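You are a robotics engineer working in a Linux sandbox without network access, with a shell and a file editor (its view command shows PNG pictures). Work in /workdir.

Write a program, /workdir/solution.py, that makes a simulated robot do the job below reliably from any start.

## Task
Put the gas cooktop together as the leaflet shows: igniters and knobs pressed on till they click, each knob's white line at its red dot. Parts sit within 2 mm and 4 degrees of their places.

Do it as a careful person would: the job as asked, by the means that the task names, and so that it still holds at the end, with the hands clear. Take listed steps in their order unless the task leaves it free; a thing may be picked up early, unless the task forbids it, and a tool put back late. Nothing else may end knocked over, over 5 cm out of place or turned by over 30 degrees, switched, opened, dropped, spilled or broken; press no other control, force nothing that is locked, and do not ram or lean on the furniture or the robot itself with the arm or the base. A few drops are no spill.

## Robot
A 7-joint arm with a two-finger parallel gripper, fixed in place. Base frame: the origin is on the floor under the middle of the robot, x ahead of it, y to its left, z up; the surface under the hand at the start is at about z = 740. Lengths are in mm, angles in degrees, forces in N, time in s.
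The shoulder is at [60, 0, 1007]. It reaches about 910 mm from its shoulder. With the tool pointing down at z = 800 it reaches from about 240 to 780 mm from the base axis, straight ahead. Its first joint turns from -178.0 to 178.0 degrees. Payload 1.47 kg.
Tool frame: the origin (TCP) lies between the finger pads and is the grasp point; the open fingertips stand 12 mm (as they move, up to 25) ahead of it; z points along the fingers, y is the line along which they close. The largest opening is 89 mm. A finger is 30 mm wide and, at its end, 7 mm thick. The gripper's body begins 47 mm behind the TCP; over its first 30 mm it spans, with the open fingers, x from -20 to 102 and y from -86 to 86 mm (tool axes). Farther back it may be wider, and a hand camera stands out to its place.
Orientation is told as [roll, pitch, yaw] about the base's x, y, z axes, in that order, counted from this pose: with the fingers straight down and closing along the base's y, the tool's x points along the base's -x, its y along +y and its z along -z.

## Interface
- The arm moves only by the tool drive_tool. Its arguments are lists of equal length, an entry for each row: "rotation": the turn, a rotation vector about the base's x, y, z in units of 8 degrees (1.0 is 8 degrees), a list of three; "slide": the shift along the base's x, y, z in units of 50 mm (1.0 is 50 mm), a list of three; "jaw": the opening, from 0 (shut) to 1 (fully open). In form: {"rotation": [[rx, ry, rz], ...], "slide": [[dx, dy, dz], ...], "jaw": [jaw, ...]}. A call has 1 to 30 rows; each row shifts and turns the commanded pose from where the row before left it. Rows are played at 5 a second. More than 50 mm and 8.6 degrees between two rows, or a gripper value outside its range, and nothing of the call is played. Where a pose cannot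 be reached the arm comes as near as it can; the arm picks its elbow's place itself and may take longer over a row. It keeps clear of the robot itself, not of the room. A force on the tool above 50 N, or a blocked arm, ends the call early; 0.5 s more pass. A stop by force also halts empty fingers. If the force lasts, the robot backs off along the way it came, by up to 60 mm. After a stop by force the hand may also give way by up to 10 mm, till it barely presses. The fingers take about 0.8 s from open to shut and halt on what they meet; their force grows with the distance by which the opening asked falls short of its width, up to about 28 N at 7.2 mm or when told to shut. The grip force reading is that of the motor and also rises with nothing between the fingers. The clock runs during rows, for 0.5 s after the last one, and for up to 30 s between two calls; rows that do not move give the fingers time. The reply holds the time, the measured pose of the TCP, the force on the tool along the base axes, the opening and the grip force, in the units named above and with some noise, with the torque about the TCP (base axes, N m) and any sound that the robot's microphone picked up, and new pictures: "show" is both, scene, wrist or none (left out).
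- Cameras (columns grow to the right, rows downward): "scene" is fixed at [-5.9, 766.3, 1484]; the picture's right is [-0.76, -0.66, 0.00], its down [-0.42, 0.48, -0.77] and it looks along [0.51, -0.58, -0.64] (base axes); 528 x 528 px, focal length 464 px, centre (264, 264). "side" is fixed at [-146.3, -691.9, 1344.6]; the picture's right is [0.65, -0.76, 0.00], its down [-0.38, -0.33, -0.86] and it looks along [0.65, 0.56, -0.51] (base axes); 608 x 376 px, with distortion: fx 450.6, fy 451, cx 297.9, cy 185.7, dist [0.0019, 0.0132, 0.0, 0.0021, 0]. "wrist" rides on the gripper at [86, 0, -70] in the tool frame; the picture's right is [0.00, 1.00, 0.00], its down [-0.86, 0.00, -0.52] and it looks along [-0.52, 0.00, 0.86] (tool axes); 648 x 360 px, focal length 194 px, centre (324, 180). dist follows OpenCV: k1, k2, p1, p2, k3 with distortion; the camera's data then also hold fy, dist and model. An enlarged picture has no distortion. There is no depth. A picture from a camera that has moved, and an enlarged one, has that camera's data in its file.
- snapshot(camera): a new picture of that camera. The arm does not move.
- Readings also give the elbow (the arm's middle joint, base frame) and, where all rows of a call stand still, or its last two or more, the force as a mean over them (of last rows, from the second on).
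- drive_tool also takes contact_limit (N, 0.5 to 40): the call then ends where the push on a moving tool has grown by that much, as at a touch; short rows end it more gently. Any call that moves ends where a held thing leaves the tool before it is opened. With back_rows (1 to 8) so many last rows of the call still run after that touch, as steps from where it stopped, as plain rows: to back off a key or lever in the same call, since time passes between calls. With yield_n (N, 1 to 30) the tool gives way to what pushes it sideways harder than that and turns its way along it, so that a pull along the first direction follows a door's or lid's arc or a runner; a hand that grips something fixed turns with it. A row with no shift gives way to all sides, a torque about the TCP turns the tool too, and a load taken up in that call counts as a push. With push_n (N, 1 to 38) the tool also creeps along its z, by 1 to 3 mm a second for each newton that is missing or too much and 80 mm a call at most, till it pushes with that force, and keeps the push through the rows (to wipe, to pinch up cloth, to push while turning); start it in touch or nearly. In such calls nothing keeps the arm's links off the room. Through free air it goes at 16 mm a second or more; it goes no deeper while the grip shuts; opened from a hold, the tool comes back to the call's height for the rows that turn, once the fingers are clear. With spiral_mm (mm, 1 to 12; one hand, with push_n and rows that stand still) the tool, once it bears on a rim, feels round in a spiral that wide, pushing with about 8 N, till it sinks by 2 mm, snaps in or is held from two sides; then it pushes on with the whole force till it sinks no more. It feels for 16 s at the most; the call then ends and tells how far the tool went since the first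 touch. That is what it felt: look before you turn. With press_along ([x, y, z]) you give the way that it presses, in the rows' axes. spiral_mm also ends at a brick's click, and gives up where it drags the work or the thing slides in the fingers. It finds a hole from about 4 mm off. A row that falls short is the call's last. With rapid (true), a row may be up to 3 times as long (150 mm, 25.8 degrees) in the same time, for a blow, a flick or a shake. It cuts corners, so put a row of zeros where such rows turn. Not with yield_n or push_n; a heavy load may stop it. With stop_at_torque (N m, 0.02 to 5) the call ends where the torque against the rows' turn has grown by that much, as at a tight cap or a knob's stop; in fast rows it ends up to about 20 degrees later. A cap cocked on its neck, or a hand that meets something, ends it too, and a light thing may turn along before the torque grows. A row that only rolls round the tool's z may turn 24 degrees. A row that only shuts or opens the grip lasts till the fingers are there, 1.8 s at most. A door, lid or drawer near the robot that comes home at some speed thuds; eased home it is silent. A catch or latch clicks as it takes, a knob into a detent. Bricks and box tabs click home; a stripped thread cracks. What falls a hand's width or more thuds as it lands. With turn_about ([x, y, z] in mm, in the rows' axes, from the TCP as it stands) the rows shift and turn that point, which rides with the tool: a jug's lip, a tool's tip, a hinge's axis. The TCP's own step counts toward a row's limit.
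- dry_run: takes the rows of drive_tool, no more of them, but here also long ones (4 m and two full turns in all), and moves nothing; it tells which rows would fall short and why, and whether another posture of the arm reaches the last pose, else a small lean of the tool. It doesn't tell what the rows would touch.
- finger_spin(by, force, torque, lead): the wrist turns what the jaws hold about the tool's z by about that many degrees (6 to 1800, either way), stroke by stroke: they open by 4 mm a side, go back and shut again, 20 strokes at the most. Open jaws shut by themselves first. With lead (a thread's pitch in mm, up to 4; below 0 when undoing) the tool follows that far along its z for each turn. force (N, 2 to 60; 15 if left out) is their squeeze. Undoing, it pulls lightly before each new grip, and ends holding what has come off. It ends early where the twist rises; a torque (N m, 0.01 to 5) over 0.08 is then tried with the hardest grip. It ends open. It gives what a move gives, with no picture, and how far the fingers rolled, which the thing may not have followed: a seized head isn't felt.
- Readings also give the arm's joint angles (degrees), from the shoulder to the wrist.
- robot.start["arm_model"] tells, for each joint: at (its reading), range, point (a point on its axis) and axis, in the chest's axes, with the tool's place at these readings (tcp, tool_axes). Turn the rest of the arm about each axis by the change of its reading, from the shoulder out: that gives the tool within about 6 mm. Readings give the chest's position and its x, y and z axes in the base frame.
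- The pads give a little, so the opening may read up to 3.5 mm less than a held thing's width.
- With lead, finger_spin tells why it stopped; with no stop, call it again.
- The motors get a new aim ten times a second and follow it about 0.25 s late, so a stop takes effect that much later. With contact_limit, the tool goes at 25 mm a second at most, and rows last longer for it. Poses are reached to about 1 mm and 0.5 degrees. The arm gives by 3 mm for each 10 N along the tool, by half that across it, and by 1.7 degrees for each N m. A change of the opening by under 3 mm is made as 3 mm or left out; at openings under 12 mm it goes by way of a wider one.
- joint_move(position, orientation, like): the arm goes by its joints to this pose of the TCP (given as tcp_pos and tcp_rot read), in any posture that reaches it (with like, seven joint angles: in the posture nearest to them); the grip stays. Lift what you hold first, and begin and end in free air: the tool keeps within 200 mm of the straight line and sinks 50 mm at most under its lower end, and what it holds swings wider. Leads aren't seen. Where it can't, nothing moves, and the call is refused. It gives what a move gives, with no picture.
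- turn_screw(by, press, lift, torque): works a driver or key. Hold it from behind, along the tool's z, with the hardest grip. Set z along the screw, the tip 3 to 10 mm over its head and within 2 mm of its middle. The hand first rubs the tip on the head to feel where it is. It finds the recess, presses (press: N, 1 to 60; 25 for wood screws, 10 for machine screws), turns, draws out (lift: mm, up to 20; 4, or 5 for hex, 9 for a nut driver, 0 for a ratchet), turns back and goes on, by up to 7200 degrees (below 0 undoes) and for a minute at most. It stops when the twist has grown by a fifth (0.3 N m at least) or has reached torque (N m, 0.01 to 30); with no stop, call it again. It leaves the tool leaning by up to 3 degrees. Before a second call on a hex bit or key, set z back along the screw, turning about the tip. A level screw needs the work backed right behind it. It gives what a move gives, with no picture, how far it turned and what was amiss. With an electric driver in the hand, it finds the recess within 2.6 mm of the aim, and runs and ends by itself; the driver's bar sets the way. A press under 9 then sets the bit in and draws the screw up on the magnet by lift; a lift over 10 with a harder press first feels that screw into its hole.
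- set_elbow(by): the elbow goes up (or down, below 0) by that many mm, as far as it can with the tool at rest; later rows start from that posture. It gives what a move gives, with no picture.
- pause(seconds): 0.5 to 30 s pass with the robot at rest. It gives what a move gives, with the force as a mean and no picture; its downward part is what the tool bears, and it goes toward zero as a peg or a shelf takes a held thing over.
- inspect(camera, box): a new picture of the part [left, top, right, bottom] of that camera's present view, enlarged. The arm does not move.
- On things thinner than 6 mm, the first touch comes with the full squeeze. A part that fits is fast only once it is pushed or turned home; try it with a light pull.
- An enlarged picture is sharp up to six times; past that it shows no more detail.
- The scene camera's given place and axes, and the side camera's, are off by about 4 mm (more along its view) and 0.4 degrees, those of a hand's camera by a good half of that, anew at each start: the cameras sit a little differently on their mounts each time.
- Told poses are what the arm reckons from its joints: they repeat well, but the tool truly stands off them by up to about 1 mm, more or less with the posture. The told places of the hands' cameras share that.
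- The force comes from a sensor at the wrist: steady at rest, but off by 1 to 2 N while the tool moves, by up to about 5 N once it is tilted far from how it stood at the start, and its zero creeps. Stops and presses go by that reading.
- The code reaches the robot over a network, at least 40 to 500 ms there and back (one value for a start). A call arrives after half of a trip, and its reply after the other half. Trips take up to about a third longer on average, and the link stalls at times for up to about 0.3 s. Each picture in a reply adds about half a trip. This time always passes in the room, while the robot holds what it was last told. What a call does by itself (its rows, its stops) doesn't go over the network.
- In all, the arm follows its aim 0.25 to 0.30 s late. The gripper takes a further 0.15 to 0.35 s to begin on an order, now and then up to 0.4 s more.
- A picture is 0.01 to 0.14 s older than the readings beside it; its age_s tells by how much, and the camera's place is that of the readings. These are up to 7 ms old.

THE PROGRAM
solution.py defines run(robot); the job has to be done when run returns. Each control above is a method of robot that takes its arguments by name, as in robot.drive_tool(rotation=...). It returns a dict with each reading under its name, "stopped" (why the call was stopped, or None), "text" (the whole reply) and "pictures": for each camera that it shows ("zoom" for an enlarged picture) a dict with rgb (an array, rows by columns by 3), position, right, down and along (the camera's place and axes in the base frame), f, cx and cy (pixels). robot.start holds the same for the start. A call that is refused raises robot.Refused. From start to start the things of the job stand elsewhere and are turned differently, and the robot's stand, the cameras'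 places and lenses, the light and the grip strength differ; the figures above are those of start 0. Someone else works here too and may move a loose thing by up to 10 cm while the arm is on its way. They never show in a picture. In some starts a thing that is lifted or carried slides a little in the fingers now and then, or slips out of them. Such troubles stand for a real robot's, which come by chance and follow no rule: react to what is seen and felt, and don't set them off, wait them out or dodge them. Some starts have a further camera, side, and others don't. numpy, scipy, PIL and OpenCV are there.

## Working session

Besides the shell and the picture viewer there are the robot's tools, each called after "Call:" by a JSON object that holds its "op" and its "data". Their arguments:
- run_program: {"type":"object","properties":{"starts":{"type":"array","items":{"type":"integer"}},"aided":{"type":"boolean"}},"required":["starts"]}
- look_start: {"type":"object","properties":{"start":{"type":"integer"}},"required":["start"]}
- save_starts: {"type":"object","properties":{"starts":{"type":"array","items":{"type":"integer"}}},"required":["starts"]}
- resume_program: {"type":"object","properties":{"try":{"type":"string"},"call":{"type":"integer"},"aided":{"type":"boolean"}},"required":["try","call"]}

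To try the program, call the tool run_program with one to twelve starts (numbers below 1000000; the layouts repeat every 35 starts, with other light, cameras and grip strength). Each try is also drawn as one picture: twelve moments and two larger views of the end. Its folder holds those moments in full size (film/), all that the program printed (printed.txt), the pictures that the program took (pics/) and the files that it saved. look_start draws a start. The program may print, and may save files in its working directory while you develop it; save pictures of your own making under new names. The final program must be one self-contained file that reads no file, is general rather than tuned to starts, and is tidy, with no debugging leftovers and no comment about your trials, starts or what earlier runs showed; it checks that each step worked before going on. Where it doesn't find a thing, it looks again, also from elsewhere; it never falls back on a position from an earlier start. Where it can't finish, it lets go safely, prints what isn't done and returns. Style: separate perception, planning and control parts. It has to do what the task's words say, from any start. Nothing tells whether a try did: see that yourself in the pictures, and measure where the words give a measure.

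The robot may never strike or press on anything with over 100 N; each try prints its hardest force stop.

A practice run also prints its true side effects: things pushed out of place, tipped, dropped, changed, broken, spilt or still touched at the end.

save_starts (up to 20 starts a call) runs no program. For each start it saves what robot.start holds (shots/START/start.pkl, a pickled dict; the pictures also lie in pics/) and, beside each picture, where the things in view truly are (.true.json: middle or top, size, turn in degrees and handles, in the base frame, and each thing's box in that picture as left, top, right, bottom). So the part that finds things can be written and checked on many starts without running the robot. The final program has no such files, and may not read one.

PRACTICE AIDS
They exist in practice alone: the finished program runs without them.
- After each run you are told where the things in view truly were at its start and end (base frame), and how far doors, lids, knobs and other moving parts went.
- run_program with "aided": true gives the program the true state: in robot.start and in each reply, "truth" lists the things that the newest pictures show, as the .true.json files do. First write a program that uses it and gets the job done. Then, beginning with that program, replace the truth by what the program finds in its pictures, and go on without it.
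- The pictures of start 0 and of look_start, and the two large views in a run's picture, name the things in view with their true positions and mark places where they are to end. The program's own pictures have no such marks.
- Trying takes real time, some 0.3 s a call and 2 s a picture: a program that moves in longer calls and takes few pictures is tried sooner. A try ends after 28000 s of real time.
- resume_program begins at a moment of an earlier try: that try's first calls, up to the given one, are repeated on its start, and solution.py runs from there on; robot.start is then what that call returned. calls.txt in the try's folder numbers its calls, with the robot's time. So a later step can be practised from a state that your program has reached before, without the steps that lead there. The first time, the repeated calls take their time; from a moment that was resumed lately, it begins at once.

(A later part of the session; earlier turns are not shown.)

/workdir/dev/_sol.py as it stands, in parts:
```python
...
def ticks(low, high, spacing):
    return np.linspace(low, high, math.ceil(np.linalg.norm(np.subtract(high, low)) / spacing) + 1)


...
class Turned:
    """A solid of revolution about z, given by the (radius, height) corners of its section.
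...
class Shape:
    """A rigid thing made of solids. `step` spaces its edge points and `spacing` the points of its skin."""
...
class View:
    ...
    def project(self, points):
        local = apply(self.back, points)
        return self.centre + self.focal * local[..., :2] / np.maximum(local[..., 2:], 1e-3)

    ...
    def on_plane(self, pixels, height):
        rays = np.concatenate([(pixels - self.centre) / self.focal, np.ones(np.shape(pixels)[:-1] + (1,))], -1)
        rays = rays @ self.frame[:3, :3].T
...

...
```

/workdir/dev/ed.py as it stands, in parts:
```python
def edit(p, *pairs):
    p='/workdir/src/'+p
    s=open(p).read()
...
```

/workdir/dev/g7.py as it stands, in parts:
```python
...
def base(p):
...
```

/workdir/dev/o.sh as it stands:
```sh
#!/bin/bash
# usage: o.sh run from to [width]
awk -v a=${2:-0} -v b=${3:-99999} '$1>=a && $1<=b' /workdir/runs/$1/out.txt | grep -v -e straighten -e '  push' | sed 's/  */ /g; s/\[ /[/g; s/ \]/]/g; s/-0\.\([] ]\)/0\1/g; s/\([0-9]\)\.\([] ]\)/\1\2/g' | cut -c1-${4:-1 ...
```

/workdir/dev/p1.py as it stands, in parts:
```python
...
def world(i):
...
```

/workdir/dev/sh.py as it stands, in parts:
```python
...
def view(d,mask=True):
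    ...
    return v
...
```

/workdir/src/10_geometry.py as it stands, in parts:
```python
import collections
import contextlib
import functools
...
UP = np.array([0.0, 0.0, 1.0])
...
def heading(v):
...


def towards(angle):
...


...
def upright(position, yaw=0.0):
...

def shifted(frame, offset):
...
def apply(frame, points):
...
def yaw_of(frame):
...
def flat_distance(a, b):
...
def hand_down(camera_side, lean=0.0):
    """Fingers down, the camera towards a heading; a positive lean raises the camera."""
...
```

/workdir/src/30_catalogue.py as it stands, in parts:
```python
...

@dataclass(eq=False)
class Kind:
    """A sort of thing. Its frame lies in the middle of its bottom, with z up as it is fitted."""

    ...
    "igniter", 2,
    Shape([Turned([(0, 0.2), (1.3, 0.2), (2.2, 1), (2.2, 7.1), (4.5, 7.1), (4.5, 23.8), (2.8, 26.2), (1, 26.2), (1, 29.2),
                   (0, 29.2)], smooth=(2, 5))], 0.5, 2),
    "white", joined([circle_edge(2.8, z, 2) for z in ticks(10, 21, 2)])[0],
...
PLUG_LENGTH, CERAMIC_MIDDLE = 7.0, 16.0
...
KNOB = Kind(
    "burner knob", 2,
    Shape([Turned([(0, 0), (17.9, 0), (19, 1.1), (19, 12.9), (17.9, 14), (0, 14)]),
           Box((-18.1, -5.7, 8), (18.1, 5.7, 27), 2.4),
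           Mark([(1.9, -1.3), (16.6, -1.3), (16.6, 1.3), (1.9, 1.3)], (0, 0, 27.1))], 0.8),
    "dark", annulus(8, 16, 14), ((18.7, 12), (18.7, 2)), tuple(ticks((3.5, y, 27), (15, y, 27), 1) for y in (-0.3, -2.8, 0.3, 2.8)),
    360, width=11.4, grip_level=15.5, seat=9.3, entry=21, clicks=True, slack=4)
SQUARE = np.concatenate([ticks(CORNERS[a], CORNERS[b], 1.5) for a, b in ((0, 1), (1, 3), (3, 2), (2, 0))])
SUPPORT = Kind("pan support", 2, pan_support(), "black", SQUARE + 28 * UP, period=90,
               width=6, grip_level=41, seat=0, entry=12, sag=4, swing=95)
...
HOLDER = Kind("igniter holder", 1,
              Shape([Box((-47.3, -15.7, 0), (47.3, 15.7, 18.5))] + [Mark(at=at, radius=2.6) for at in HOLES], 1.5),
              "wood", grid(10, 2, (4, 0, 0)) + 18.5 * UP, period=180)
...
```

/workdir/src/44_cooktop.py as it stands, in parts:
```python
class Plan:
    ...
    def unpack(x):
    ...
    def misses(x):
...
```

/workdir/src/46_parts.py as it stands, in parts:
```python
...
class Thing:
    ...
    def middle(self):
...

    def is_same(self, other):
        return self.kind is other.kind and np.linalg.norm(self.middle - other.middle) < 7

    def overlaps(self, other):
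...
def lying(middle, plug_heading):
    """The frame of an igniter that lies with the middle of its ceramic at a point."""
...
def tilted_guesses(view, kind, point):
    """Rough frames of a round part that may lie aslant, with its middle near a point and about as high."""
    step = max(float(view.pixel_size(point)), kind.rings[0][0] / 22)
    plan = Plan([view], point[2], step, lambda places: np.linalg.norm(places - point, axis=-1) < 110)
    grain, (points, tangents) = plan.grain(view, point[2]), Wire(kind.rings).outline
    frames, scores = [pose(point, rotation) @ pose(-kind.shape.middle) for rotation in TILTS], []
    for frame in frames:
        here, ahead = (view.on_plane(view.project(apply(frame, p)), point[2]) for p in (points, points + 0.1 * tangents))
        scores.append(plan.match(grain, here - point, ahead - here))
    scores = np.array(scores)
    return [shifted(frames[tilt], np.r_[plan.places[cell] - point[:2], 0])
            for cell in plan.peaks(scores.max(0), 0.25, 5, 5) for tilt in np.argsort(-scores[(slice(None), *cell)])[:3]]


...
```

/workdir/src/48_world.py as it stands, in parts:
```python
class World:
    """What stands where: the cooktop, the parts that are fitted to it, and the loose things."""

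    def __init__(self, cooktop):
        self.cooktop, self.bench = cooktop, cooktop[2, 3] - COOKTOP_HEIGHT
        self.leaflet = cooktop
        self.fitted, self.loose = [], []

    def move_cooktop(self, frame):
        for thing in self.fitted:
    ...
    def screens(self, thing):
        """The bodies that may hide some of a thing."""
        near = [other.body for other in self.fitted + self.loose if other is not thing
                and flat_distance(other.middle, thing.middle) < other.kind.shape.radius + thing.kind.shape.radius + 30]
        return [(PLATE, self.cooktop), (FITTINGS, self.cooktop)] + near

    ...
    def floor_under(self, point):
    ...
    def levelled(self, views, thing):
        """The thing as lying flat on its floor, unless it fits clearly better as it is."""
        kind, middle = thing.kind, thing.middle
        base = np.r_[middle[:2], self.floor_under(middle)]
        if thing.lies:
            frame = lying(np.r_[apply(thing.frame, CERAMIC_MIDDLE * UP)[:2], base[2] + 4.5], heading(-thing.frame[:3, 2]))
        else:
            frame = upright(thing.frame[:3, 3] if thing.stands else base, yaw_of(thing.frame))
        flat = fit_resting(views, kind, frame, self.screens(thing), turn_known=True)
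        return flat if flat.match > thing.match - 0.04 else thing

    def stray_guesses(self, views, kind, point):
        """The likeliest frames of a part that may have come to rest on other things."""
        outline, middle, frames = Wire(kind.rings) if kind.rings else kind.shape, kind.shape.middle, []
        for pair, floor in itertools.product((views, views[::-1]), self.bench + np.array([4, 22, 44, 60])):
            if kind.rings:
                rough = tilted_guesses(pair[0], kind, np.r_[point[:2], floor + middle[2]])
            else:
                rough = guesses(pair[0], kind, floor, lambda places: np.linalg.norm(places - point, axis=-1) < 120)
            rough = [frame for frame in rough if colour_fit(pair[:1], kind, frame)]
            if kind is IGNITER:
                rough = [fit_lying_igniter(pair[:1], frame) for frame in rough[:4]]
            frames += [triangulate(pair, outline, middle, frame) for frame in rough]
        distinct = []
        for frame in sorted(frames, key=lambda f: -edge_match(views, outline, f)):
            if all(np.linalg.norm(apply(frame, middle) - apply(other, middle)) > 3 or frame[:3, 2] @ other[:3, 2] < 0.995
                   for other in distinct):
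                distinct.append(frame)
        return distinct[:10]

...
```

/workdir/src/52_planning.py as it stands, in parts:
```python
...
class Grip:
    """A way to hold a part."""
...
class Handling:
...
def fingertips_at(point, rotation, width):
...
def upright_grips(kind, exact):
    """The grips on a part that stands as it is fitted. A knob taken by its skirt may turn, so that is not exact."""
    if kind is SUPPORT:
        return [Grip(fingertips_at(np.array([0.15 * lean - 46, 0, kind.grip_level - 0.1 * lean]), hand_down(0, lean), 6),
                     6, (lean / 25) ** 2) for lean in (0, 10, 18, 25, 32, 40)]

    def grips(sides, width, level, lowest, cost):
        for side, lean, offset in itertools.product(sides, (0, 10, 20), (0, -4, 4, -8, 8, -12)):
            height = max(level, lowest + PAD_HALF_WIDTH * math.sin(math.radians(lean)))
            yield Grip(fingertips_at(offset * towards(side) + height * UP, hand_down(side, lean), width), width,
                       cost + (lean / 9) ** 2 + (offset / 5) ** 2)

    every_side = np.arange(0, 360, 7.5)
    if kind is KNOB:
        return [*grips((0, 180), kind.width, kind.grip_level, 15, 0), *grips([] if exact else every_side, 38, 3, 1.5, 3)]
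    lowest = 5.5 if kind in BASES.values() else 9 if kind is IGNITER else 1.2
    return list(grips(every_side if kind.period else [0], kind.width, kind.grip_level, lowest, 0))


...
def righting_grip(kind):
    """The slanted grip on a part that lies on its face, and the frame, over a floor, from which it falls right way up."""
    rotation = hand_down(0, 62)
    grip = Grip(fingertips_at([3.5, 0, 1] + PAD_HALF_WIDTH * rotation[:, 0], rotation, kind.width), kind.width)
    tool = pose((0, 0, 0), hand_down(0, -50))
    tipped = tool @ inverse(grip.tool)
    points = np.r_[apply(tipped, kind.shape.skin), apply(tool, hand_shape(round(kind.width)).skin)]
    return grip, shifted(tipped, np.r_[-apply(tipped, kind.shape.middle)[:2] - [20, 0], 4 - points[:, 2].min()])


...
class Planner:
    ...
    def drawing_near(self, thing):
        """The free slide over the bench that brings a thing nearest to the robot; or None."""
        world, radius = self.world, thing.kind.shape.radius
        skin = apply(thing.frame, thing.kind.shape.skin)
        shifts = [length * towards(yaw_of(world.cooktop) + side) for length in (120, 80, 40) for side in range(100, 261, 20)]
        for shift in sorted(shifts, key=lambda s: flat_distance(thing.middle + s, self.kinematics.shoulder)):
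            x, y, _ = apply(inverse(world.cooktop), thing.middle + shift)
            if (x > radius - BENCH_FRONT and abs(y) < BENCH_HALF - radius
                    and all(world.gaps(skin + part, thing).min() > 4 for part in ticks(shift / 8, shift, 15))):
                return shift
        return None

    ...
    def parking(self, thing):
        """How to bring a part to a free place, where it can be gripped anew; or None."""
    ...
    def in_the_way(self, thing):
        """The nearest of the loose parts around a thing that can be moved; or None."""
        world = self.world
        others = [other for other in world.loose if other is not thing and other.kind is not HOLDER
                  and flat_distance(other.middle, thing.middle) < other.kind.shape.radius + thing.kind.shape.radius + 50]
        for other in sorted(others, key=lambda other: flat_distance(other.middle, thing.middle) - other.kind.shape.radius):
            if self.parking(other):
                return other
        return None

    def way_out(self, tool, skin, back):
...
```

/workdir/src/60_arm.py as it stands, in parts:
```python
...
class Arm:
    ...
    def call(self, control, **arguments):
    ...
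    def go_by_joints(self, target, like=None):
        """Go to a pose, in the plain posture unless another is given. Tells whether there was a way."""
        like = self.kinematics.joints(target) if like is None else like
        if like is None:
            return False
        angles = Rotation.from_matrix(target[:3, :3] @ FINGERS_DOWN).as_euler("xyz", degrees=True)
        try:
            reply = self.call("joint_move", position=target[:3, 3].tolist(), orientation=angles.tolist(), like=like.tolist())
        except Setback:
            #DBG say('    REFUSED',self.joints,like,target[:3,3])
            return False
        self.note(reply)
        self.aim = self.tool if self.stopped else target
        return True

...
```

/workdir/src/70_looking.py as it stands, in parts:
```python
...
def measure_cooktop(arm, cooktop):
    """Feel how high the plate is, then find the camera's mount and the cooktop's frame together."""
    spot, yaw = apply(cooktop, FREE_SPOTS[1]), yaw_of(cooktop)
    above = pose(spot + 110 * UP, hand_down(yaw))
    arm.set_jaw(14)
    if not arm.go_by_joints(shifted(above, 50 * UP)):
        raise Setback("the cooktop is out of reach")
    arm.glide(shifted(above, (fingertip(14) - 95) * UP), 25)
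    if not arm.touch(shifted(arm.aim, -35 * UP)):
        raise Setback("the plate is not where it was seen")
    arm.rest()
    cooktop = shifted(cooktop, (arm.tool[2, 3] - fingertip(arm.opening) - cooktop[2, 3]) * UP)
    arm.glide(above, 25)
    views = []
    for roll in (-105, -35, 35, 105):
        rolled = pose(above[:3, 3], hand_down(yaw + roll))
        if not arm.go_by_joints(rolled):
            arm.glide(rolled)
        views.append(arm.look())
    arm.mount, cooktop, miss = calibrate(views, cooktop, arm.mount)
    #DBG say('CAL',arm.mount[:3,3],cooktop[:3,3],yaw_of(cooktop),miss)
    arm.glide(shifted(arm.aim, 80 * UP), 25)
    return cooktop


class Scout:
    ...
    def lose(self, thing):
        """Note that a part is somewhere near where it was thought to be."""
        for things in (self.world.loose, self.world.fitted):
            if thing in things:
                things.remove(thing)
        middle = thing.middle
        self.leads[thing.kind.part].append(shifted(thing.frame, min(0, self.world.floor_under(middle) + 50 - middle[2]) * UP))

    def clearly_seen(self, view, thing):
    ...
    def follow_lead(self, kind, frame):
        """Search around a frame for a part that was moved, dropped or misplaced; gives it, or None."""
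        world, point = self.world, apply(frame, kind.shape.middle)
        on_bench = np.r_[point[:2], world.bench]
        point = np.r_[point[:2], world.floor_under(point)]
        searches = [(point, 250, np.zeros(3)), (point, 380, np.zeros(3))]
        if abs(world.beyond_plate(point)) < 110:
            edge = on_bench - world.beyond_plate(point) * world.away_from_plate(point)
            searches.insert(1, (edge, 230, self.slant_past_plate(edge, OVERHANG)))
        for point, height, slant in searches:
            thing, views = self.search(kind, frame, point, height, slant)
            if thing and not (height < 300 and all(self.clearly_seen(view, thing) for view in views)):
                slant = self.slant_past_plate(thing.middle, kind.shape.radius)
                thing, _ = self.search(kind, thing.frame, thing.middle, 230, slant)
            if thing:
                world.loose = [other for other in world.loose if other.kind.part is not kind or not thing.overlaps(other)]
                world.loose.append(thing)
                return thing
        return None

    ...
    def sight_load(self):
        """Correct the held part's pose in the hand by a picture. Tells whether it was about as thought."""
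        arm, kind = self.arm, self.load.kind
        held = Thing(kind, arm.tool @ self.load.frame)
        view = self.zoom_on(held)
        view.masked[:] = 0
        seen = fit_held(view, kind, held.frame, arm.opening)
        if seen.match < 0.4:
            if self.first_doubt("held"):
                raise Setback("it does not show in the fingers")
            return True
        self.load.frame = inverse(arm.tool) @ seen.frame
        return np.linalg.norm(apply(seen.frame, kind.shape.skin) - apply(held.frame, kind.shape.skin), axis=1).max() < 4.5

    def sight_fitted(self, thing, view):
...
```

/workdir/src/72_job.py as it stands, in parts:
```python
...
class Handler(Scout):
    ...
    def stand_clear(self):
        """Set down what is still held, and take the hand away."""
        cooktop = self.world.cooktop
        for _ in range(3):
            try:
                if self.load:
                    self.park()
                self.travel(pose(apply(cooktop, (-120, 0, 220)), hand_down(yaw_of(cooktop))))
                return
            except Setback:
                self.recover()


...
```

```bash
cd /workdir; dev/o.sh 044_start56 150 205 170; echo; dev/o.sh 044_start54 165 190 170; echo; dev/o.sh 043_start10 138 160 170; echo; dev/o.sh 044_start60 50 175 150
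```

```text
152 take large burner base [-54 348 -30] m 0.89 cost 0.6 open 70 w 58 at [0 0 28] lean 0 roll 92 -73
156 again 0.9 [0.5 -0.5 -0.5]
159 down False [-0.6 -0.1 0.5]
160 shut 57.2 27.7
168 held 0.82 [0 -0.1 0 0 0 0.9] 0.83 [0 -0.1 -0.1 0 -0.1 0.9]
169 cooktop 0.93 852 [-0.8 -0.1 0.3 0]
172 put True [0.4 0.5 -0.1]
176 check 0.77 [-0.1 -0.6 4.3]
176 SETBACK large burner base it does not look right
184 cooktop 0.9 3964 [0.1 0.4 -0.2 0.1]
184 stray [([-0.0, 149.0, 9.0], 0, 0.87, True), ([-0.0, 149.0, 9.0], 0, 0.87, True), ([-0.0, 149.0, 9.0], 0, 0.83, True)]
184 lead large burner base [0 150 0] 250 (array([-0.2, 149.2, 9]), 0, 0.88)
184 take large burner base [0 149 9] m 0.88 cost 0.0 open 70 w 58 at [0 0 28] lean 0 roll -1 -6
187 again 0.87 [0.3 -0.3 0]
190 down False [0.3 0.4 1]
191 shut 58.0 28.0
195 held 0.85 [0.1 0 0.1 0 0 0] 0.85 [0.4 0 -0.2 0 -0.1 -0.3]
196 cooktop 0.84 1460 [-0.3 -0.6 0.7 -0.1]
200 put True [0.4 -0.1 -1]
204 check 0.83 [1.4 0 -0.5]

167 down False [0.4 0.5 -0.1]
168 shut 45.9 27.4
172 held 0.76 [0 0.3 0 0 0 -1.9] 0.75 [0.6 0.4 -1.1 0 0.4 -1.5]
173 cooktop 0.89 1416 [0 -0.4 0.3 0]
175 put True [-0.1 -0.1 8.1]
176 rub 1.8 [-0.1 0.1] -0.3 [-0.3 -1.2 3.6]
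177 rub 1.8 [-0.8 -0.3] -1.3 [-5.1 -0.6 5]
179 rub 2.6 [-1.2 0.2] -0.8 [0.3 -1 3.7]
180 rub 2.6 [-0.5 0.2] -3.4 [-3.6 1 1]
182 put True [-0.1 0.4 0.2]
186 check 0.73 [-0.4 0.7 -3.6]
186 SETBACK small burner base it does not look right

140 take large burner base [6 370 -30] m 0.87 cost 0.0 open 70 w 58 at [0 0 28] lean 0 roll -14 17
143 again 0.88 [-0.3 -0.7 0]
146 down False [0.1 -0.4 0.2]
147 shut 57.6 27.2
151 held 0.81 [0 0 0 0 0 1.6] 0.86 [0.2 0 -0.3 0 0.1 3.8]
152 cooktop 0.89 1508 [0.5 0.3 -0.2 0]
155 put True [0.3 -0.1 -0.4]
159 check 0.89 [0.4 0.1 3.4]
159 SETBACK large burner base it does not look right

 51 SURVEY 17 []
 58 take igniter [-175 52 -35] m 0.86 cost 13.6 open 33 w 25 at [21 7 10] lean 0 roll -15 -45
 62 again 0.81 [0.4 0.1 0.4]
 65 down True [0.4 -0.3 -0.3]
 66 shut 8.8 28.6
 70 landed [-0.6 -0.2 1]
 74 cooktop 0.92 1339 [-0.2 0.1 -0.1 0.1]
 75 parked 0.47 [0 2.8 0]
 75 SETBACK igniter it does not lie as it was laid
 83 cooktop 0.92 4793 [0.4 -0.1 0.3 -0.1]
 83 stray [([-35.0, 61.0, 4.0], 89, 0.86, True), ([-35.0, 55.0, 5.0], 90, 0.44, True), ([-198.0, 146.0, -35.0], 90, 0.0, False)]
 83 lead igniter [-36 56 0] 250 (array([-35.3, 61.3, 4.5]), 90, 0.86)
 83 take igniter [-35 61 4] m 0.86 cost 2.5 open 21 w 9 at [21 0 34] lean 60 roll 80 59
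 88 again 0.87 [-0.3 0.6 -0.3]
 91 down True [0.1 -0.3 0]
 92 shut 8.8 27.7
 97 held 0.69 [-0.3 0 0 0 0 -0.2]
 98 cooktop 0.77 1317 [-0.6 0 -0.3 -0.1]
101 put True [0 -0.1 1.1]
104 extra {'heard': 'snap'}
104 pressed -0.1 [-4 -1 15] snap
109 check 0.76 [0.1 0.1 0]
115 take igniter [-221 24 -35] m 0.83 cost 9.4 open 38 w 26 at [21 -3 13] lean 0 roll 17 19
120 again 0.79 [-0.5 0.3 -0.3]
123 down True [0.1 0.4 -0.9]
124 shut 18.0 28.2
127 landed [-0.7 0.3 2.4]
131 cooktop 0.89 2315 [0.3 -0.1 -0.2 0.1]
132 parked 0.16 [-0.5 27.9 -1.6]
132 SETBACK igniter it does not lie as it was laid
139 cooktop 0.92 4641 [0 0.2 0.1 0]
139 stray [([-42.0, 52.0, 4.0], 91, 0.69, True), ([43.0, 157.0, 3.0], 90, 0.38, True), ([-36.0, 54.0, 4.0], 89, 0.2, True)]
139 stray [([-41.0, 50.0, -0.0], 90, 0.72, False), ([-42.0, 53.0, 8.0], 92, 0.7, True), ([-41.0, 51.0, 2.0], 90, 0.67, True)]
139 lead igniter [-36 54 0] 250 (array([-41.7, 52.2, 4.5]), 90, 0.72)
139 take igniter [-42 52 4] m 0.72 cost 0.3 open 21 w 9 at [21 0 16] lean 0 roll 15 78
142 again 0.87 [0.7 -1.2 3.8]
145 down True [0 -0.9 0.1]
146 shut 8.8 27.9
149 landed [0.3 -0.9 1]
153 cooktop 0.91 1319 [-0.1 0 0.1 0.1]
154 parked 0.85 [-0.4 0 0.1]
154 take igniter [-35 53 4] m 0.85 cost 2.6 open 21 w 9 at [21 0 34] lean 60 roll -103 58
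159 again 0.83 [0.2 -0.6 0.1]
162 down True [-0.2 -0.4 0.3]
163 shut 8.8 27.6
169 held 0.74 [0.5 -0.4 0 0 0 -0.6]
170 cooktop 0.85 1194 [-0.2 -0.3 0 0]
173 put True [0.3 0 1.2]
```

```bash
cd /workdir; cat src/20_solids.py src/44_cooktop.py src/50_kinematics.py
```

```text
# ----------------------------------------------------------------------------
# Solids: they tell how far a point is from them and which edges an eye would see
# ----------------------------------------------------------------------------

NO_POINTS = np.zeros((0, 3))


def line_edge(start, end, step):
    start, end = np.asarray(start, float), np.asarray(end, float)
    count = max(2, round(np.linalg.norm(end - start) / step))
    points = start + np.outer((np.arange(count) + 0.5) / count, end - start)
    return points, np.tile(unit(end - start), (count, 1))


def circle_edge(radius, height, step):
    count = max(12, round(2 * math.pi * radius / step))
    angle = (np.arange(count) + 0.5) * 2 * math.pi / count
    cos, sin = np.cos(angle), np.sin(angle)
    return np.c_[radius * cos, radius * sin, np.full(count, height)], np.c_[-sin, cos, 0 * cos]


def joined(edges):
    return tuple(np.concatenate(column) for column in zip((NO_POINTS, NO_POINTS), *edges))


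def ticks(low, high, spacing):
    return np.linspace(low, high, math.ceil(np.linalg.norm(np.subtract(high, low)) / spacing) + 1)


def grid(reach, step, first=(1, 0, 0), second=(0, 1, 0)):
    marks = np.arange(-round(reach / step), round(reach / step) + 1) * step
    return (marks[:, None, None] * np.array(first) + marks[:, None] * np.array(second)).reshape(-1, 3)


class Turned:
    """A solid of revolution about z, given by the (radius, height) corners of its section.

    `gap` is the angle of a notch towards +x; the corners numbered in `smooth` show no edge.
    """

    CELL, BORDER = 0.1, 20.0

    def __init__(self, section, at=(0, 0, 0), gap=0.0, smooth=()):
        self.section = np.array(section, float)
        self.sides = list(zip(self.section, np.roll(self.section, -1, 0)))
        self.at, self.gap, self.smooth = np.array(at, float), gap, smooth
        self.distances = self._distance_table(tuple(section))

    @classmethod
    @functools.cache
    def _distance_table(cls, section):
        cells = np.round((np.array(section) + [0, cls.BORDER]) / cls.CELL).astype(np.int32)
        inside = np.zeros(cells.max(0)[::-1] + round(cls.BORDER / cls.CELL), np.uint8)
        cv2.fillPoly(inside, [cells], 1)
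        depth, gap = (cv2.distanceTransform(mask, cv2.DIST_L2, 5) for mask in (inside, 1 - inside))
        return (gap - np.maximum(depth - 1, 0)) * cls.CELL

    def _in_gap(self, points):
        return np.abs(np.degrees(np.arctan2(points[..., 1], points[..., 0]))) < self.gap / 2

    def distance(self, points):
        points = points - self.at
        rows, columns = self.distances.shape
        row = np.clip((points[..., 2] + self.BORDER) / self.CELL + 0.5, 0, rows - 1)
        column = np.minimum(np.hypot(points[..., 0], points[..., 1]) / self.CELL + 0.5, columns - 1)
        distance = self.distances[row.astype(int), column.astype(int)]
        return np.where(self._in_gap(points), np.maximum(distance, 0), distance) if self.gap else distance

    def skin(self, spacing):
        rings = [circle_edge(r, z, spacing) for a, b in self.sides for r, z in ticks(a, b, spacing)[:-1]]
        return joined(rings)[0] + self.at

    def edges(self, eye, step):
        eye = eye - self.at
        found = [circle_edge(r, z, step) for i, (r, z) in enumerate(self.section) if r > 0 and i not in self.smooth]
        for (r0, z0), (r1, z1) in self.sides:
            if r0 > 0 and z1 - z0 > max(2, abs(r1 - r0) * 1.2) and np.hypot(*eye[:2]) > r0:
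                spread = math.degrees(math.acos(r0 / np.hypot(*eye[:2])))
                for way in (towards(heading(eye) - spread), towards(heading(eye) + spread)):
                    found.append(line_edge(r0 * way + z0 * UP, r1 * way + z1 * UP, step))
        points, tangents = joined(found)
        if self.gap:
            keep = ~self._in_gap(points)
            inner, outer, top = self.section[:, 0].min(), *self.section.max(0)
            cuts = [line_edge(inner * way + top * UP, outer * way + top * UP, step / 2)
                    for way in (towards(-self.gap / 2), towards(self.gap / 2))]
            points, tangents = joined([(points[keep], tangents[keep])] + cuts)
        return points + self.at, tangents


class Box:
    """A box between two corners; of a rounded one only the outline shows."""

    def __init__(self, low, high, rounding=0.0, frame=np.eye(4)):
        self.half, self.rounding = np.abs(np.subtract(high, low)) / 2, rounding
        self.frame = frame @ pose(np.add(low, high) / 2)
        self.back = inverse(self.frame)

    def distance(self, points):
        over = np.abs(apply(self.back, points)) - self.half + self.rounding
        return np.linalg.norm(np.maximum(over, 0), axis=-1) + np.minimum(over.max(-1), 0) - self.rounding

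    def skin(self, spacing):
        points = np.stack(np.meshgrid(*(ticks(-h, h, spacing) for h in self.half)), -1).reshape(-1, 3)
        return apply(self.frame, points[(np.abs(points) > self.half - 1e-6).any(1)])

    def edges(self, eye, step):
        eye = apply(self.back, eye)
        core, found = self.half - self.rounding, []
        for axis, signs in itertools.product(range(3), itertools.product((-1, 1), repeat=2)):
            side = np.insert(np.array(signs, float), axis, 0)
            along = np.eye(3)[axis]
            start, end = side * core - along * core, side * core + along * core
            if self.rounding:
                normal = unit(np.cross(along, eye - side * core))
                normal *= np.sign(normal @ side)
                if (normal * side).min() < 0 or core[axis] < 1:
                    continue
                start, end = start + self.rounding * normal, end + self.rounding * normal
            elif (eye * side < self.half).all():
                continue
            found.append(line_edge(start, end, step))
        points, tangents = joined(found)
        return apply(self.frame, points), tangents @ self.frame[:3, :3].T


class Mark:
    """A painted polygon or disc: it has edges and no body."""

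    def __init__(self, corners=None, at=(0, 0, 0), radius=0.0):
        self.corners, self.at, self.radius = corners, np.array(at, float), radius

    def distance(self, points):
        return np.full(points.shape[:-1], np.inf)

    def skin(self, spacing):
        return NO_POINTS

    def edges(self, eye, step):
        if self.corners is None:
            points, tangents = circle_edge(self.radius, 0, step)
        else:
            ends = zip(self.corners, self.corners[1:] + self.corners[:1])
            points, tangents = joined([line_edge((*a, 0), (*b, 0), step / 2) for a, b in ends])
        return points + self.at, tangents


class Wire:
    """Bare circles, given as (radius, height): the outline of a round thing whose turn is not known."""

    def __init__(self, rings):
        self.outline = joined([circle_edge(radius, height, 1) for radius, height in rings])

    def edges(self, eye):
        return self.outline


class Shape:
    """A rigid thing made of solids. `step` spaces its edge points and `spacing` the points of its skin."""

    MARCH = np.r_[np.arange(0.3, 3, 0.3), np.arange(3, 12, 0.75), np.arange(12, 60, 2)]

    def __init__(self, solids, step=1.0, spacing=4.0):
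        self.solids, self.step = solids, step
        self.skins = [solid.skin(spacing) for solid in solids]
        self.skin = np.concatenate(self.skins)
        self.bounds = [(solid, skin.min(0) - 1, skin.max(0) + 1)
                       for solid, skin in zip(solids, self.skins) if len(skin)]
        self.middle = (self.skin.min(0) + self.skin.max(0)) / 2
        self.radius = np.linalg.norm(self.skin - self.middle, axis=1).max()
        self._seen_from = None, None

    def distance(self, points, cap=20.0):
        """How far each point is from the shape (below zero inside it), up to `cap`."""
        distance = np.full(len(points), float(cap))
        for solid, low, high in self.bounds:
            near = ((points > low - cap) & (points < high + cap)).all(1)
            if near.any():
                distance[near] = np.minimum(distance[near], solid.distance(points[near]))
        return distance

    def hides(self, points, eye):
        rays = unit(eye - points)
        ends = points + self.MARCH[-1] * rays
        hidden = np.zeros(len(points), bool)
        for solid, low, high in self.bounds:
            near = ~hidden & ((np.maximum(points, ends) > low) & (np.minimum(points, ends) < high)).all(1)
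            if near.any():
                steps = points[near, None] + self.MARCH[:, None] * rays[near, None]
                hidden[near] = (solid.distance(steps) < -0.05).any(1)
        return hidden

    def edges(self, eye):
        last_eye, last_edges = self._seen_from
        if last_eye is not None and np.linalg.norm(eye - last_eye) < 0.01 * np.linalg.norm(eye):
            return last_edges
        points, tangents = joined([solid.edges(eye, self.step) for solid in self.solids])
        seen = ~self.hides(points, eye)
        self._seen_from = eye, (points[seen], tangents[seen])
        return points[seen], tangents[seen]


class Plan:
    """A level grid of the base frame: pictures are laid onto it as if seen from straight above."""

    def __init__(self, views, height, step, allowed=None):
        self.step = step
        self.frame = upright(views[0].eye * [1, 1, 0], yaw_of(views[0].frame))
        corners = [view.on_plane(view.size * [[0, 0], [0, 1], [1, 0], [1, 1]], height) for view in views]
        corners = np.clip(apply(inverse(self.frame), np.concatenate(corners)), -800, 800)
        xs, ys = (np.arange(low, high, step) for low, high in zip(corners.min(0)[:2], corners.max(0)[:2]))
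        self.places = apply(self.frame, np.stack(np.meshgrid(xs, ys, [0.0]), -1)[:, :, 0])[..., :2]
        self.allowed = True if allowed is None else allowed(self.points(height))

    def cells(self, offsets):
        """Offsets of the base frame in (columns, rows)."""
        return (offsets @ self.frame[:3, :3])[..., :2] / self.step

    def points(self, height):
        return np.dstack([self.places, np.full(self.places.shape[:2], height)])

    def lay(self, view, image, height):
        """An image of the view as it lies at a height, and where the view shows that plane."""
        pixels = np.clip(view.project(self.points(height)), -9, 9999)
        return sample(image, pixels), ndimage.binary_erosion(view.shows(pixels), iterations=2)

    def grain(self, view, height):
        """The edges at a height as complex numbers: up to 1 in size, with twice their normal's angle."""
        image, shown = self.lay(view, view.soft, height)
        gx, gy = slopes(image)
        grain = ((gx + 1j * gy) ** 2).sum(-1)
        return shown * grain / (np.abs(grain) + View.EDGE_HALF ** 2)

    def kernel(self, points, values):
        """A pattern of values at points around a middle, as a small image."""
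        cells = np.round(self.cells(points)).astype(int)
        half = np.abs(cells).max() + 3
        kernel = np.zeros((2 * half + 1, 2 * half + 1), complex)
        columns, rows = (cells + half).T
        np.add.at(kernel, (rows, columns), values / len(points))
        return ndimage.gaussian_filter(kernel, 0.5)

    def match(self, grain, points, tangents):
        """For each place, how much of a level outline around it shows as an edge (up to 1)."""
        kernel = self.kernel(points, -(unit(self.cells(tangents)) @ [1, 1j]) ** 2)
        return correlate(grain.real, kernel.real) + correlate(grain.imag, kernel.imag)

    def rings(self, view, radius, height):
        return self.match(self.grain(view, height), *circle_edge(radius, 0, self.step / 3))

    def peaks(self, scores, least, apart, count):
        """The (row, column) of the highest local maxima."""
        size = 2 * round(apart / self.step) + 1
        scores = scores * self.allowed
        cells = np.argwhere((scores >= least) & (scores == ndimage.maximum_filter(scores, size)))
        return [tuple(cell) for cell in cells[np.argsort(-scores[tuple(cells.T)])[:count]]]


def correlate(image, kernel):
    return cv2.filter2D(image.astype(np.float32), -1, kernel.astype(np.float32), borderType=cv2.BORDER_CONSTANT)


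def find_cooktop(views, height):
    """The cooktop's frame from the pattern of its cups and posts, and how well that pattern shows."""
    plan = Plan(views, height, 1.5)
    cups, posts = (ndimage.maximum_filter(np.max([plan.rings(view, radius, height + z) for view in views], 0), 3)
                   for radius, z in ((9.3, 3), (15.6, 8)))
    pattern = [(cups, at) for at in CUPS] + [(posts, at) for at in BURNERS.values()]
    middle = np.mean(CUPS, 0)
    best = -1.0, None, None
    for yaw in np.arange(0, 180, 1.0):
        total = np.zeros_like(cups)
        for scores, at in pattern:
            offset = np.round(plan.cells(turn(yaw * UP) @ (at - middle)))
            total += cv2.warpAffine(scores, np.c_[np.eye(2), -offset], scores.shape[::-1], flags=cv2.INTER_NEAREST)
        if total.max() > best[0]:
            best = total.max(), yaw, plan.places[np.unravel_index(total.argmax(), total.shape)]
    score, yaw, place = best
    frames = [upright([*place, height], yaw + half_turn) @ pose(-middle) for half_turn in (0, 180)]
    frames = [fit(views, FITTINGS, frame, SLIDE_TURN, (3, 2, 1.5)) for frame in frames]
    frame = max(frames, key=lambda f: edge_match(views, FITTINGS, f) + edge_match(views, PLATE, f))
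    return frame, float(score) / len(pattern)


def calibrate(views, cooktop, told_mount):
    """The camera's mount and the cooktop's frame, from views that differ by a roll of the wrist.

    Such views tell neither the camera's turn about the tool's z, which is left as told,
    nor its height from that of the cooktop, which must therefore be a felt one.
    """
    sightings = []
    for view in views:
        frame = best_shift([view], FITTINGS, cooktop, grid(7, 0.7))
        frame = fit([view], FITTINGS, frame, (0, 1, 2, 5), (2.5, 2, 1.5, 1))
        frame = fit([view], FITTINGS, frame, ANYWHERE, (1, 0.7, 0.5, 0.5))
        points, pixels, _ = view.outline(FITTINGS, frame)
        sightings.append((view, points[::10], pixels[::10]))

    def unpack(x):
        return moved(told_mount, x[:6]), moved(cooktop, np.insert(x[6:], 2, 0))

    def misses(x):
        mount, frame = unpack(x)
        found = [x[:3] / 10, x[3:6], x[8:10], 300 * x[5:6]]
        for view, points, pixels in sightings:
            view.remount(mount)
            found.append((view.project(apply(frame, points)) - pixels).ravel())
        return np.concatenate(found)

    solution = optimize.least_squares(misses, np.zeros(11))
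    mount, frame = unpack(solution.x)
    return mount, upright(frame[:3, 3], yaw_of(frame)), float(np.sqrt(np.mean(misses(solution.x) ** 2)))


def refit_cooktop(views, cooktop, in_front):
    """The cooktop as near pictures show it, with how well it matches and how many of its edge points show."""
    middle = views[0].on_plane(views[0].size / 2, cooktop[2, 3])
    pivot = apply(inverse(cooktop), middle)
    frame = best_shift(views, FITTINGS, cooktop, grid(5, 0.7), in_front)
    frame = fit(views, FITTINGS, frame, SLIDE_TURN, (2, 1.2), in_front, pivot=pivot)
    frame = fit(views, FITTINGS, frame, (0, 1, 2, 5), (0.8, 0.6, 0.5), in_front, pivot=pivot)
    shown = sum(len(view.outline(FITTINGS, frame, in_front)[0]) for view in views)
    return frame, edge_match(views, FITTINGS, frame, in_front), shown


# ----------------------------------------------------------------------------
# Planning
# ----------------------------------------------------------------------------

class Kinematics:
    """The arm's joints for a pose of the tool, with the elbow straight above the line to the wrist."""

    FREE = [0, 1, 3, 4, 5, 6]

    def __init__(self, start):
        model = start["arm_model"]
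        chest = pose(start["chest position"], np.array(start["chest axes"]).T)
        self.at, self.range = np.array(model["at"]), np.array(model["range"])
        self.points = apply(chest, model["point"])
        self.axes = unit(np.array(model["axis"]) @ chest[:3, :3].T)
        self.tool = chest @ pose(model["tcp"], np.array(model["tool_axes"]).T)
        self.shoulder = self.points[1]

    def azimuth(self, point):
        return heading(point - self.shoulder)

    def roll(self, tool):
        """How far the camera is turned from facing away from the shoulder."""
        return wrap(heading(tool[:3, 1]) + 90 - self.azimuth(tool[:3, 3]))

    def forward(self, joints):
        frame, points, axes = np.eye(4), [], []
        for point, axis, angle in zip(self.points, self.axes, joints - self.at):
            points.append(apply(frame, point))
            axes.append(frame[:3, :3] @ axis)
            rotation = turn(axis * angle)
            frame = frame @ pose(point - rotation @ point, rotation)
        return frame @ self.tool, np.array(points), np.array(axes)

    def joints(self, tool):
        """The joint angles for a pose, or None where it is out of reach."""
        joints = np.array([self.azimuth(tool[:3, 3]), 15, 0, 110, 0, 60, -self.roll(tool)])
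        for _ in range(40):
            reached, points, axes = self.forward(joints)
            miss = np.r_[tool[:3, 3] - reached[:3, 3], 200 * cv2.Rodrigues(tool[:3, :3] @ reached[:3, :3].T)[0].ravel()]
            if np.linalg.norm(miss) < 0.5:
                return joints
            rates = np.r_[np.cross(axes, reached[:3, 3] - points).T, 200 * axes.T][:, self.FREE]
            step = np.degrees(np.linalg.solve(rates.T @ rates + 25 * np.eye(6), rates.T @ miss))
            joints[self.FREE] += step * min(1, 20 / np.abs(step).max())
        return None

    def strain(self, tool):
        """Zero for an easy pose; it grows towards a straight elbow or wrist and towards the joints' ends."""
        joints = self.joints(tool)
        if joints is None:
            return np.inf
        elbow, twist, bend, roll = joints[3], abs(joints[4]), joints[5], abs(joints[6])
        if elbow < 32 or elbow > 172 or roll > 166 or (bend < 12 and twist > 45):
            return np.inf
        overs = (55 - elbow) / 15, (twist - 60) / 30, min(28 - bend, 24) / 10, (roll - 90) / 40
        return sum(max(0, over) ** 2 for over in overs)
```

```bash
cd /workdir; cat src/*.py | grep -v '^ *#DBG ' > /tmp/final.py; cat > dev/lint.py <<'E'
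import ast,sys,re,collections
src=open(sys.argv[1]).read(); tree=ast.parse(src)
loads=collections.Counter()
for n in ast.walk(tree):
    if isinstance(n,ast.Name) and isinstance(n.ctx,ast.Load): loads[n.id]+=1
    if isinstance(n,ast.Attribute) and isinstance(n.ctx,ast.Load): loads[n.attr]+=1
for n in ast.walk(tree):
    if isinstance(n,(ast.FunctionDef,ast.ClassDef)) and not loads[n.name] and not n.name.startswith('__') and n.name!='run': print('unused def',n.name)
    if isinstance(n,(ast.Import,ast.ImportFrom)):
        for a in n.names:
            if not loads[(a.asname or a.name).split('.')[0]]: print('unused import',a.name)
    if isinstance(n,ast.Attribute) and isinstance(n.ctx,ast.Store) and not loads[n.attr]: print('unused attr',n.attr,n.lineno)
    if isinstance(n,ast.Name) and isinstance(n.ctx,ast.Store) and not loads[n.id] and n.id!='_': print('unused name',n.id,n.lineno)
    if isinstance(n,ast.FunctionDef):
        l={m.id for m in ast.walk(n) if isinstance(m,ast.Name) and isinstance(m.ctx,ast.Load)}
        for m in ast.walk(n):
            if isinstance(m,ast.Name) and isinstance(m.ctx,ast.Store) and m.id not in l and m.id!='_': print('unused local',n.name,m.id)
        for a in n.args.args:
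            if a.arg not in l and a.arg!='self': print('unused arg',n.name,a.arg)
for i,l in enumerate(src.splitlines(),1):
    if len(l)>120: print('long',i,len(l),l.strip()[:60])
E
python dev/lint.py /tmp/final.py; wc /tmp/final.py
```

```text
unused arg support_guesses kind
unused arg igniter_guesses kind
unused local measure_cooktop miss
unused arg skin spacing
unused arg edges eye
unused arg edges eye
long 403 122 Shape([Turned([(0, 0.2), (1.3, 0.2), (2.2, 1), (2.2, 7.1), (
long 419 123 "knob seal", 2, Shape([Turned([(4.8, 0), (12, 0), (13, 1), (
long 429 132 "dark", annulus(8, 16, 14), ((18.7, 12), (18.7, 2)), tuple(t
long 972 121 here, ahead = (view.on_plane(view.project(apply(frame, p)), 
long 1146 122 frame = lying(np.r_[apply(thing.frame, CERAMIC_MIDDLE * UP)[
long 1166 121 if all(np.linalg.norm(apply(frame, middle) - apply(other, mi
long 1292 121 return [Grip(fingertips_at(np.array([0.15 * lean - 46, 0, ki
long 1303 121 return [*grips((0, 180), kind.width, kind.grip_level, 15, 0)
long 1345 122 """The slanted grip on a part that lies on its face, and the
long 1470 125 shifts = [length * towards(yaw_of(world.cooktop) + side) for
long 1516 121 and flat_distance(other.middle, thing.middle) < other.kind.s
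long 1517 123 for other in sorted(others, key=lambda other: flat_distance(
long 1776 125 reply = self.call("joint_move", position=target[:3, 3].tolis
long 1949 126 self.leads[thing.kind.part].append(shifted(thing.frame, min(
long 1970 122 world.loose = [other for other in world.loose if other.kind.
long 2048 122 return np.linalg.norm(apply(seen.frame, kind.shape.skin) - a
  2461  14266 121503 /tmp/final.py
```

```bash
cd /workdir; cp -r src /tmp/src_before_tidy; python - <<'E'
import sys; sys.path.insert(0,'dev')
from ed import edit
edit('10_geometry.py',("import collections\n",'''"""Puts the gas cooktop together in the leaflet's order: igniters, burner bases, crowns and caps,
then knob seals, collars and knobs, and last the pan supports.

Perception draws models of the cooktop and its parts onto the edges in the hand camera's pictures.
Planning chooses grips, places and routes that keep clear of all that was seen.
Control takes each part, lines it up by sight, seats it by touch, and checks it by its click or by a picture.
After a setback the part is looked for afresh and gets another go.
"""

import collections
'''))
edit('30_catalogue.py',
('''    Shape([Turned([(0, 0.2), (1.3, 0.2), (2.2, 1), (2.2, 7.1), (4.5, 7.1), (4.5, 23.8), (2.8, 26.2), (1, 26.2), (1, 29.2),
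                   (0, 29.2)], smooth=(2, 5))], 0.5, 2),''','''    Shape([Turned([(0, 0.2), (1.3, 0.2), (2.2, 1), (2.2, 7.1), (4.5, 7.1), (4.5, 23.8), (2.8, 26.2), (1, 26.2),
                   (1, 29.2), (0, 29.2)], smooth=(2, 5))], 0.5, 2),'''),
('''    "knob seal", 2, Shape([Turned(''','''    "knob seal", 2,
    Shape([Turned('''),
('''((18.7, 12), (18.7, 2)), tuple(ticks((3.5, y, 27), (15, y, 27), 1) for y in (-0.3, -2.8, 0.3, 2.8)),
    360, width=11.4,''','''((18.7, 12), (18.7, 2)),
    tuple(ticks((3.5, y, 27), (15, y, 27), 1) for y in (-0.3, -2.8, 0.3, 2.8)),
    period=360, width=11.4,'''))
edit('44_cooktop.py',
("class Plan:\n",'''# ----------------------------------------------------------------------------
# Perception: the cooktop
# ----------------------------------------------------------------------------

class Plan:
'''),
('''    solution = optimize.least_squares(misses, np.zeros(11))
    mount, frame = unpack(solution.x)
    return mount, upright(frame[:3, 3], yaw_of(frame)), float(np.sqrt(np.mean(misses(solution.x) ** 2)))
''','''    mount, frame = unpack(optimize.least_squares(misses, np.zeros(11)).x)
    return mount, upright(frame[:3, 3], yaw_of(frame))
'''))
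edit('46_parts.py',
("@dataclass(eq=False)\nclass Thing:\n",'''# ----------------------------------------------------------------------------
# Perception: the parts
# ----------------------------------------------------------------------------

@dataclass(eq=False)
class Thing:
    """A thing of a kind in a frame; `match` tells how well the pictures bore that out."""

'''),
('''        here, ahead = (view.on_plane(view.project(apply(frame, p)), point[2]) for p in (points, points + 0.1 * tangents))
''','''        here, ahead = view.on_plane(view.project(apply(frame, [points, points + 0.1 * tangents])), point[2])
'''))
edit('48_world.py',
("class World:\n",'''# ----------------------------------------------------------------------------
# Perception: what stands where
# ----------------------------------------------------------------------------

class World:
'''),
('''"""What stands where: the cooktop, the parts that are fitted to it, and the loose things."""''','''"""The cooktop, the parts that are fitted to it, and the loose things."""'''),
('''            frame = lying(np.r_[apply(thing.frame, CERAMIC_MIDDLE * UP)[:2], base[2] + 4.5], heading(-thing.frame[:3, 2]))
''','''            ceramic = apply(thing.frame, CERAMIC_MIDDLE * UP)
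            frame = lying(np.r_[ceramic[:2], base[2] + 4.5], heading(-thing.frame[:3, 2]))
'''),
('''            if all(np.linalg.norm(apply(frame, middle) - apply(other, middle)) > 3 or frame[:3, 2] @ other[:3, 2] < 0.995
                   for other in distinct):''','''            if all(np.linalg.norm(apply(frame, middle) - apply(other, middle)) > 3
                   or frame[:3, 2] @ other[:3, 2] < 0.995 for other in distinct):'''))
edit('50_kinematics.py',
("# Planning\n","# Planning: reach, grips and routes\n"))
edit('52_planning.py',
('''        return [Grip(fingertips_at(np.array([0.15 * lean - 46, 0, kind.grip_level - 0.1 * lean]), hand_down(0, lean), 6),
''','''        return [Grip(fingertips_at([0.15 * lean - 46, 0, kind.grip_level - 0.1 * lean], hand_down(0, lean), 6),
'''),
('''        return [*grips((0, 180), kind.width, kind.grip_level, 15, 0), *grips([] if exact else every_side, 38, 3, 1.5, 3)]
''','''        by_skirt = [] if exact else grips(every_side, 38, 3, 1.5, 3)
        return [*grips((0, 180), kind.width, kind.grip_level, 15, 0), *by_skirt]
'''),
('''"""The slanted grip on a part that lies on its face, and the frame, over a floor, from which it falls right way up."""''',
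 '''"""The slanted grip on a part that lies on its face, and the frame from which it tips over right way up."""'''),
('''        shifts = [length * towards(yaw_of(world.cooktop) + side) for length in (120, 80, 40) for side in range(100, 261, 20)]
''','''        shifts = [length * towards(yaw_of(world.cooktop) + side)
                  for length in (120, 80, 40) for side in range(100, 261, 20)]
'''),
('''        world = self.world
        others = [other for other in world.loose if other is not thing and other.kind is not HOLDER
                  and flat_distance(other.middle, thing.middle) < other.kind.shape.radius + thing.kind.shape.radius + 50]
        for other in sorted(others, key=lambda other: flat_distance(other.middle, thing.middle) - other.kind.shape.radius):
            if self.parking(other):
                return other
        return None
''','''        others = [other for other in self.world.loose
                  if other is not thing and other.kind is not HOLDER and thing.gap_to(other) < 50]
        return next(filter(self.parking, sorted(others, key=thing.gap_to)), None)
'''))
edit('46_parts.py',('''    def is_same(self, other):
''','''    def gap_to(self, other):
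        """About how much free room there is between two things, seen from above."""
        return flat_distance(self.middle, other.middle) - self.kind.shape.radius - other.kind.shape.radius

    def is_same(self, other):
'''))
edit('48_world.py',('''        near = [other.body for other in self.fitted + self.loose if other is not thing
                and flat_distance(other.middle, thing.middle) < other.kind.shape.radius + thing.kind.shape.radius + 30]
''','''        near = [other.body for other in self.fitted + self.loose if other is not thing and thing.gap_to(other) < 30]
'''))
edit('60_arm.py',('''            reply = self.call("joint_move", position=target[:3, 3].tolist(), orientation=angles.tolist(), like=like.tolist())
''','''            reply = self.call("joint_move", position=target[:3, 3].tolist(), orientation=angles.tolist(),
                              like=like.tolist())
'''))
edit('70_looking.py',
("arm.mount, cooktop, miss = calibrate","arm.mount, cooktop = calibrate"),("yaw_of(cooktop),miss)","yaw_of(cooktop))"),
('''        middle = thing.middle
        self.leads[thing.kind.part].append(shifted(thing.frame, min(0, self.world.floor_under(middle) + 50 - middle[2]) * UP))
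''','''        fall = max(0, thing.middle[2] - self.world.floor_under(thing.middle) - 50)
        self.leads[thing.kind.part].append(shifted(thing.frame, -fall * UP))
'''),
('''                world.loose = [other for other in world.loose if other.kind.part is not kind or not thing.overlaps(other)]
''','''                world.loose = [old for old in world.loose if old.kind.part is not kind or not thing.overlaps(old)]
'''),
('''        return np.linalg.norm(apply(seen.frame, kind.shape.skin) - apply(held.frame, kind.shape.skin), axis=1).max() < 4.5
''','''        moves = apply(seen.frame, kind.shape.skin) - apply(held.frame, kind.shape.skin)
        return np.linalg.norm(moves, axis=1).max() < 4.5
'''))
E
cat src/*.py | grep -v '^ *#DBG ' > /tmp/final.py; python dev/lint.py /tmp/final.py; grep -n "#" /tmp/final.py | grep -v "# -----"; ./build.sh; python - <<'E'
import numpy as np
exec(open('/tmp/final.py').read())
print(len(upright_grips(KNOB,True)),len(upright_grips(KNOB,False)),len(upright_grips(SUPPORT,True)))
E
```

```text
unused arg support_guesses kind
unused arg igniter_guesses kind
unused arg skin spacing
unused arg edges eye
unused arg edges eye
24:# Geometry (mm and degrees; a pose is a 4 x 4 matrix)
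106:# Solids: they tell how far a point is from them and which edges an eye would see
308:# The product and the hand
310:# The cooktop's frame lies in the middle of its top, with x towards its back
311:# (where the red dots and the igniters are) and y towards the large burner.
380:    face: np.ndarray        # points that show its colour from above
381:    rings: tuple = ()       # (radius, height) of the circles that show from above
382:    mark: tuple = ()        # points just inside and just outside each edge of the mark that tells its turn
383:    period: float = 0       # the turn after which it is the same again; zero if it is round
384:    width: float = 0        # between the fingers
385:    grip_level: float = 0   # height of the fingertips over its bottom
386:    seat: float = 0         # height of its bottom over the plate, once fitted
387:    entry: float = 0        # height of its bottom over the plate as it first meets its place
389:    slack: float = 2        # how far over its seat it may seem to rest once it is in its place
390:    sag: float = 0          # how far it may droop from the fingers
391:    swing: float = 0        # how far it may hang down once it has slid in the fingers
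393:    righted: "Kind" = None  # for a part that lies on its face, the kind that it is the right way up
483:# Perception: pictures, and fitting shapes to the edges in them
661:# Perception: the cooktop
787:# Perception: the parts
1061:# Perception: what stands where
1226:# Planning: reach, grips and routes
1288:    tool: np.ndarray        # the tool's pose in the part's frame
1650:# Control: the arm, its fingers and its camera
1844:# Control: looking around
2085:# Control: handling the parts
2093:    CERAMIC_HOLD = 21.0     # a harder push makes the pads slide down an igniter
2326:# The job
36 900 6
```

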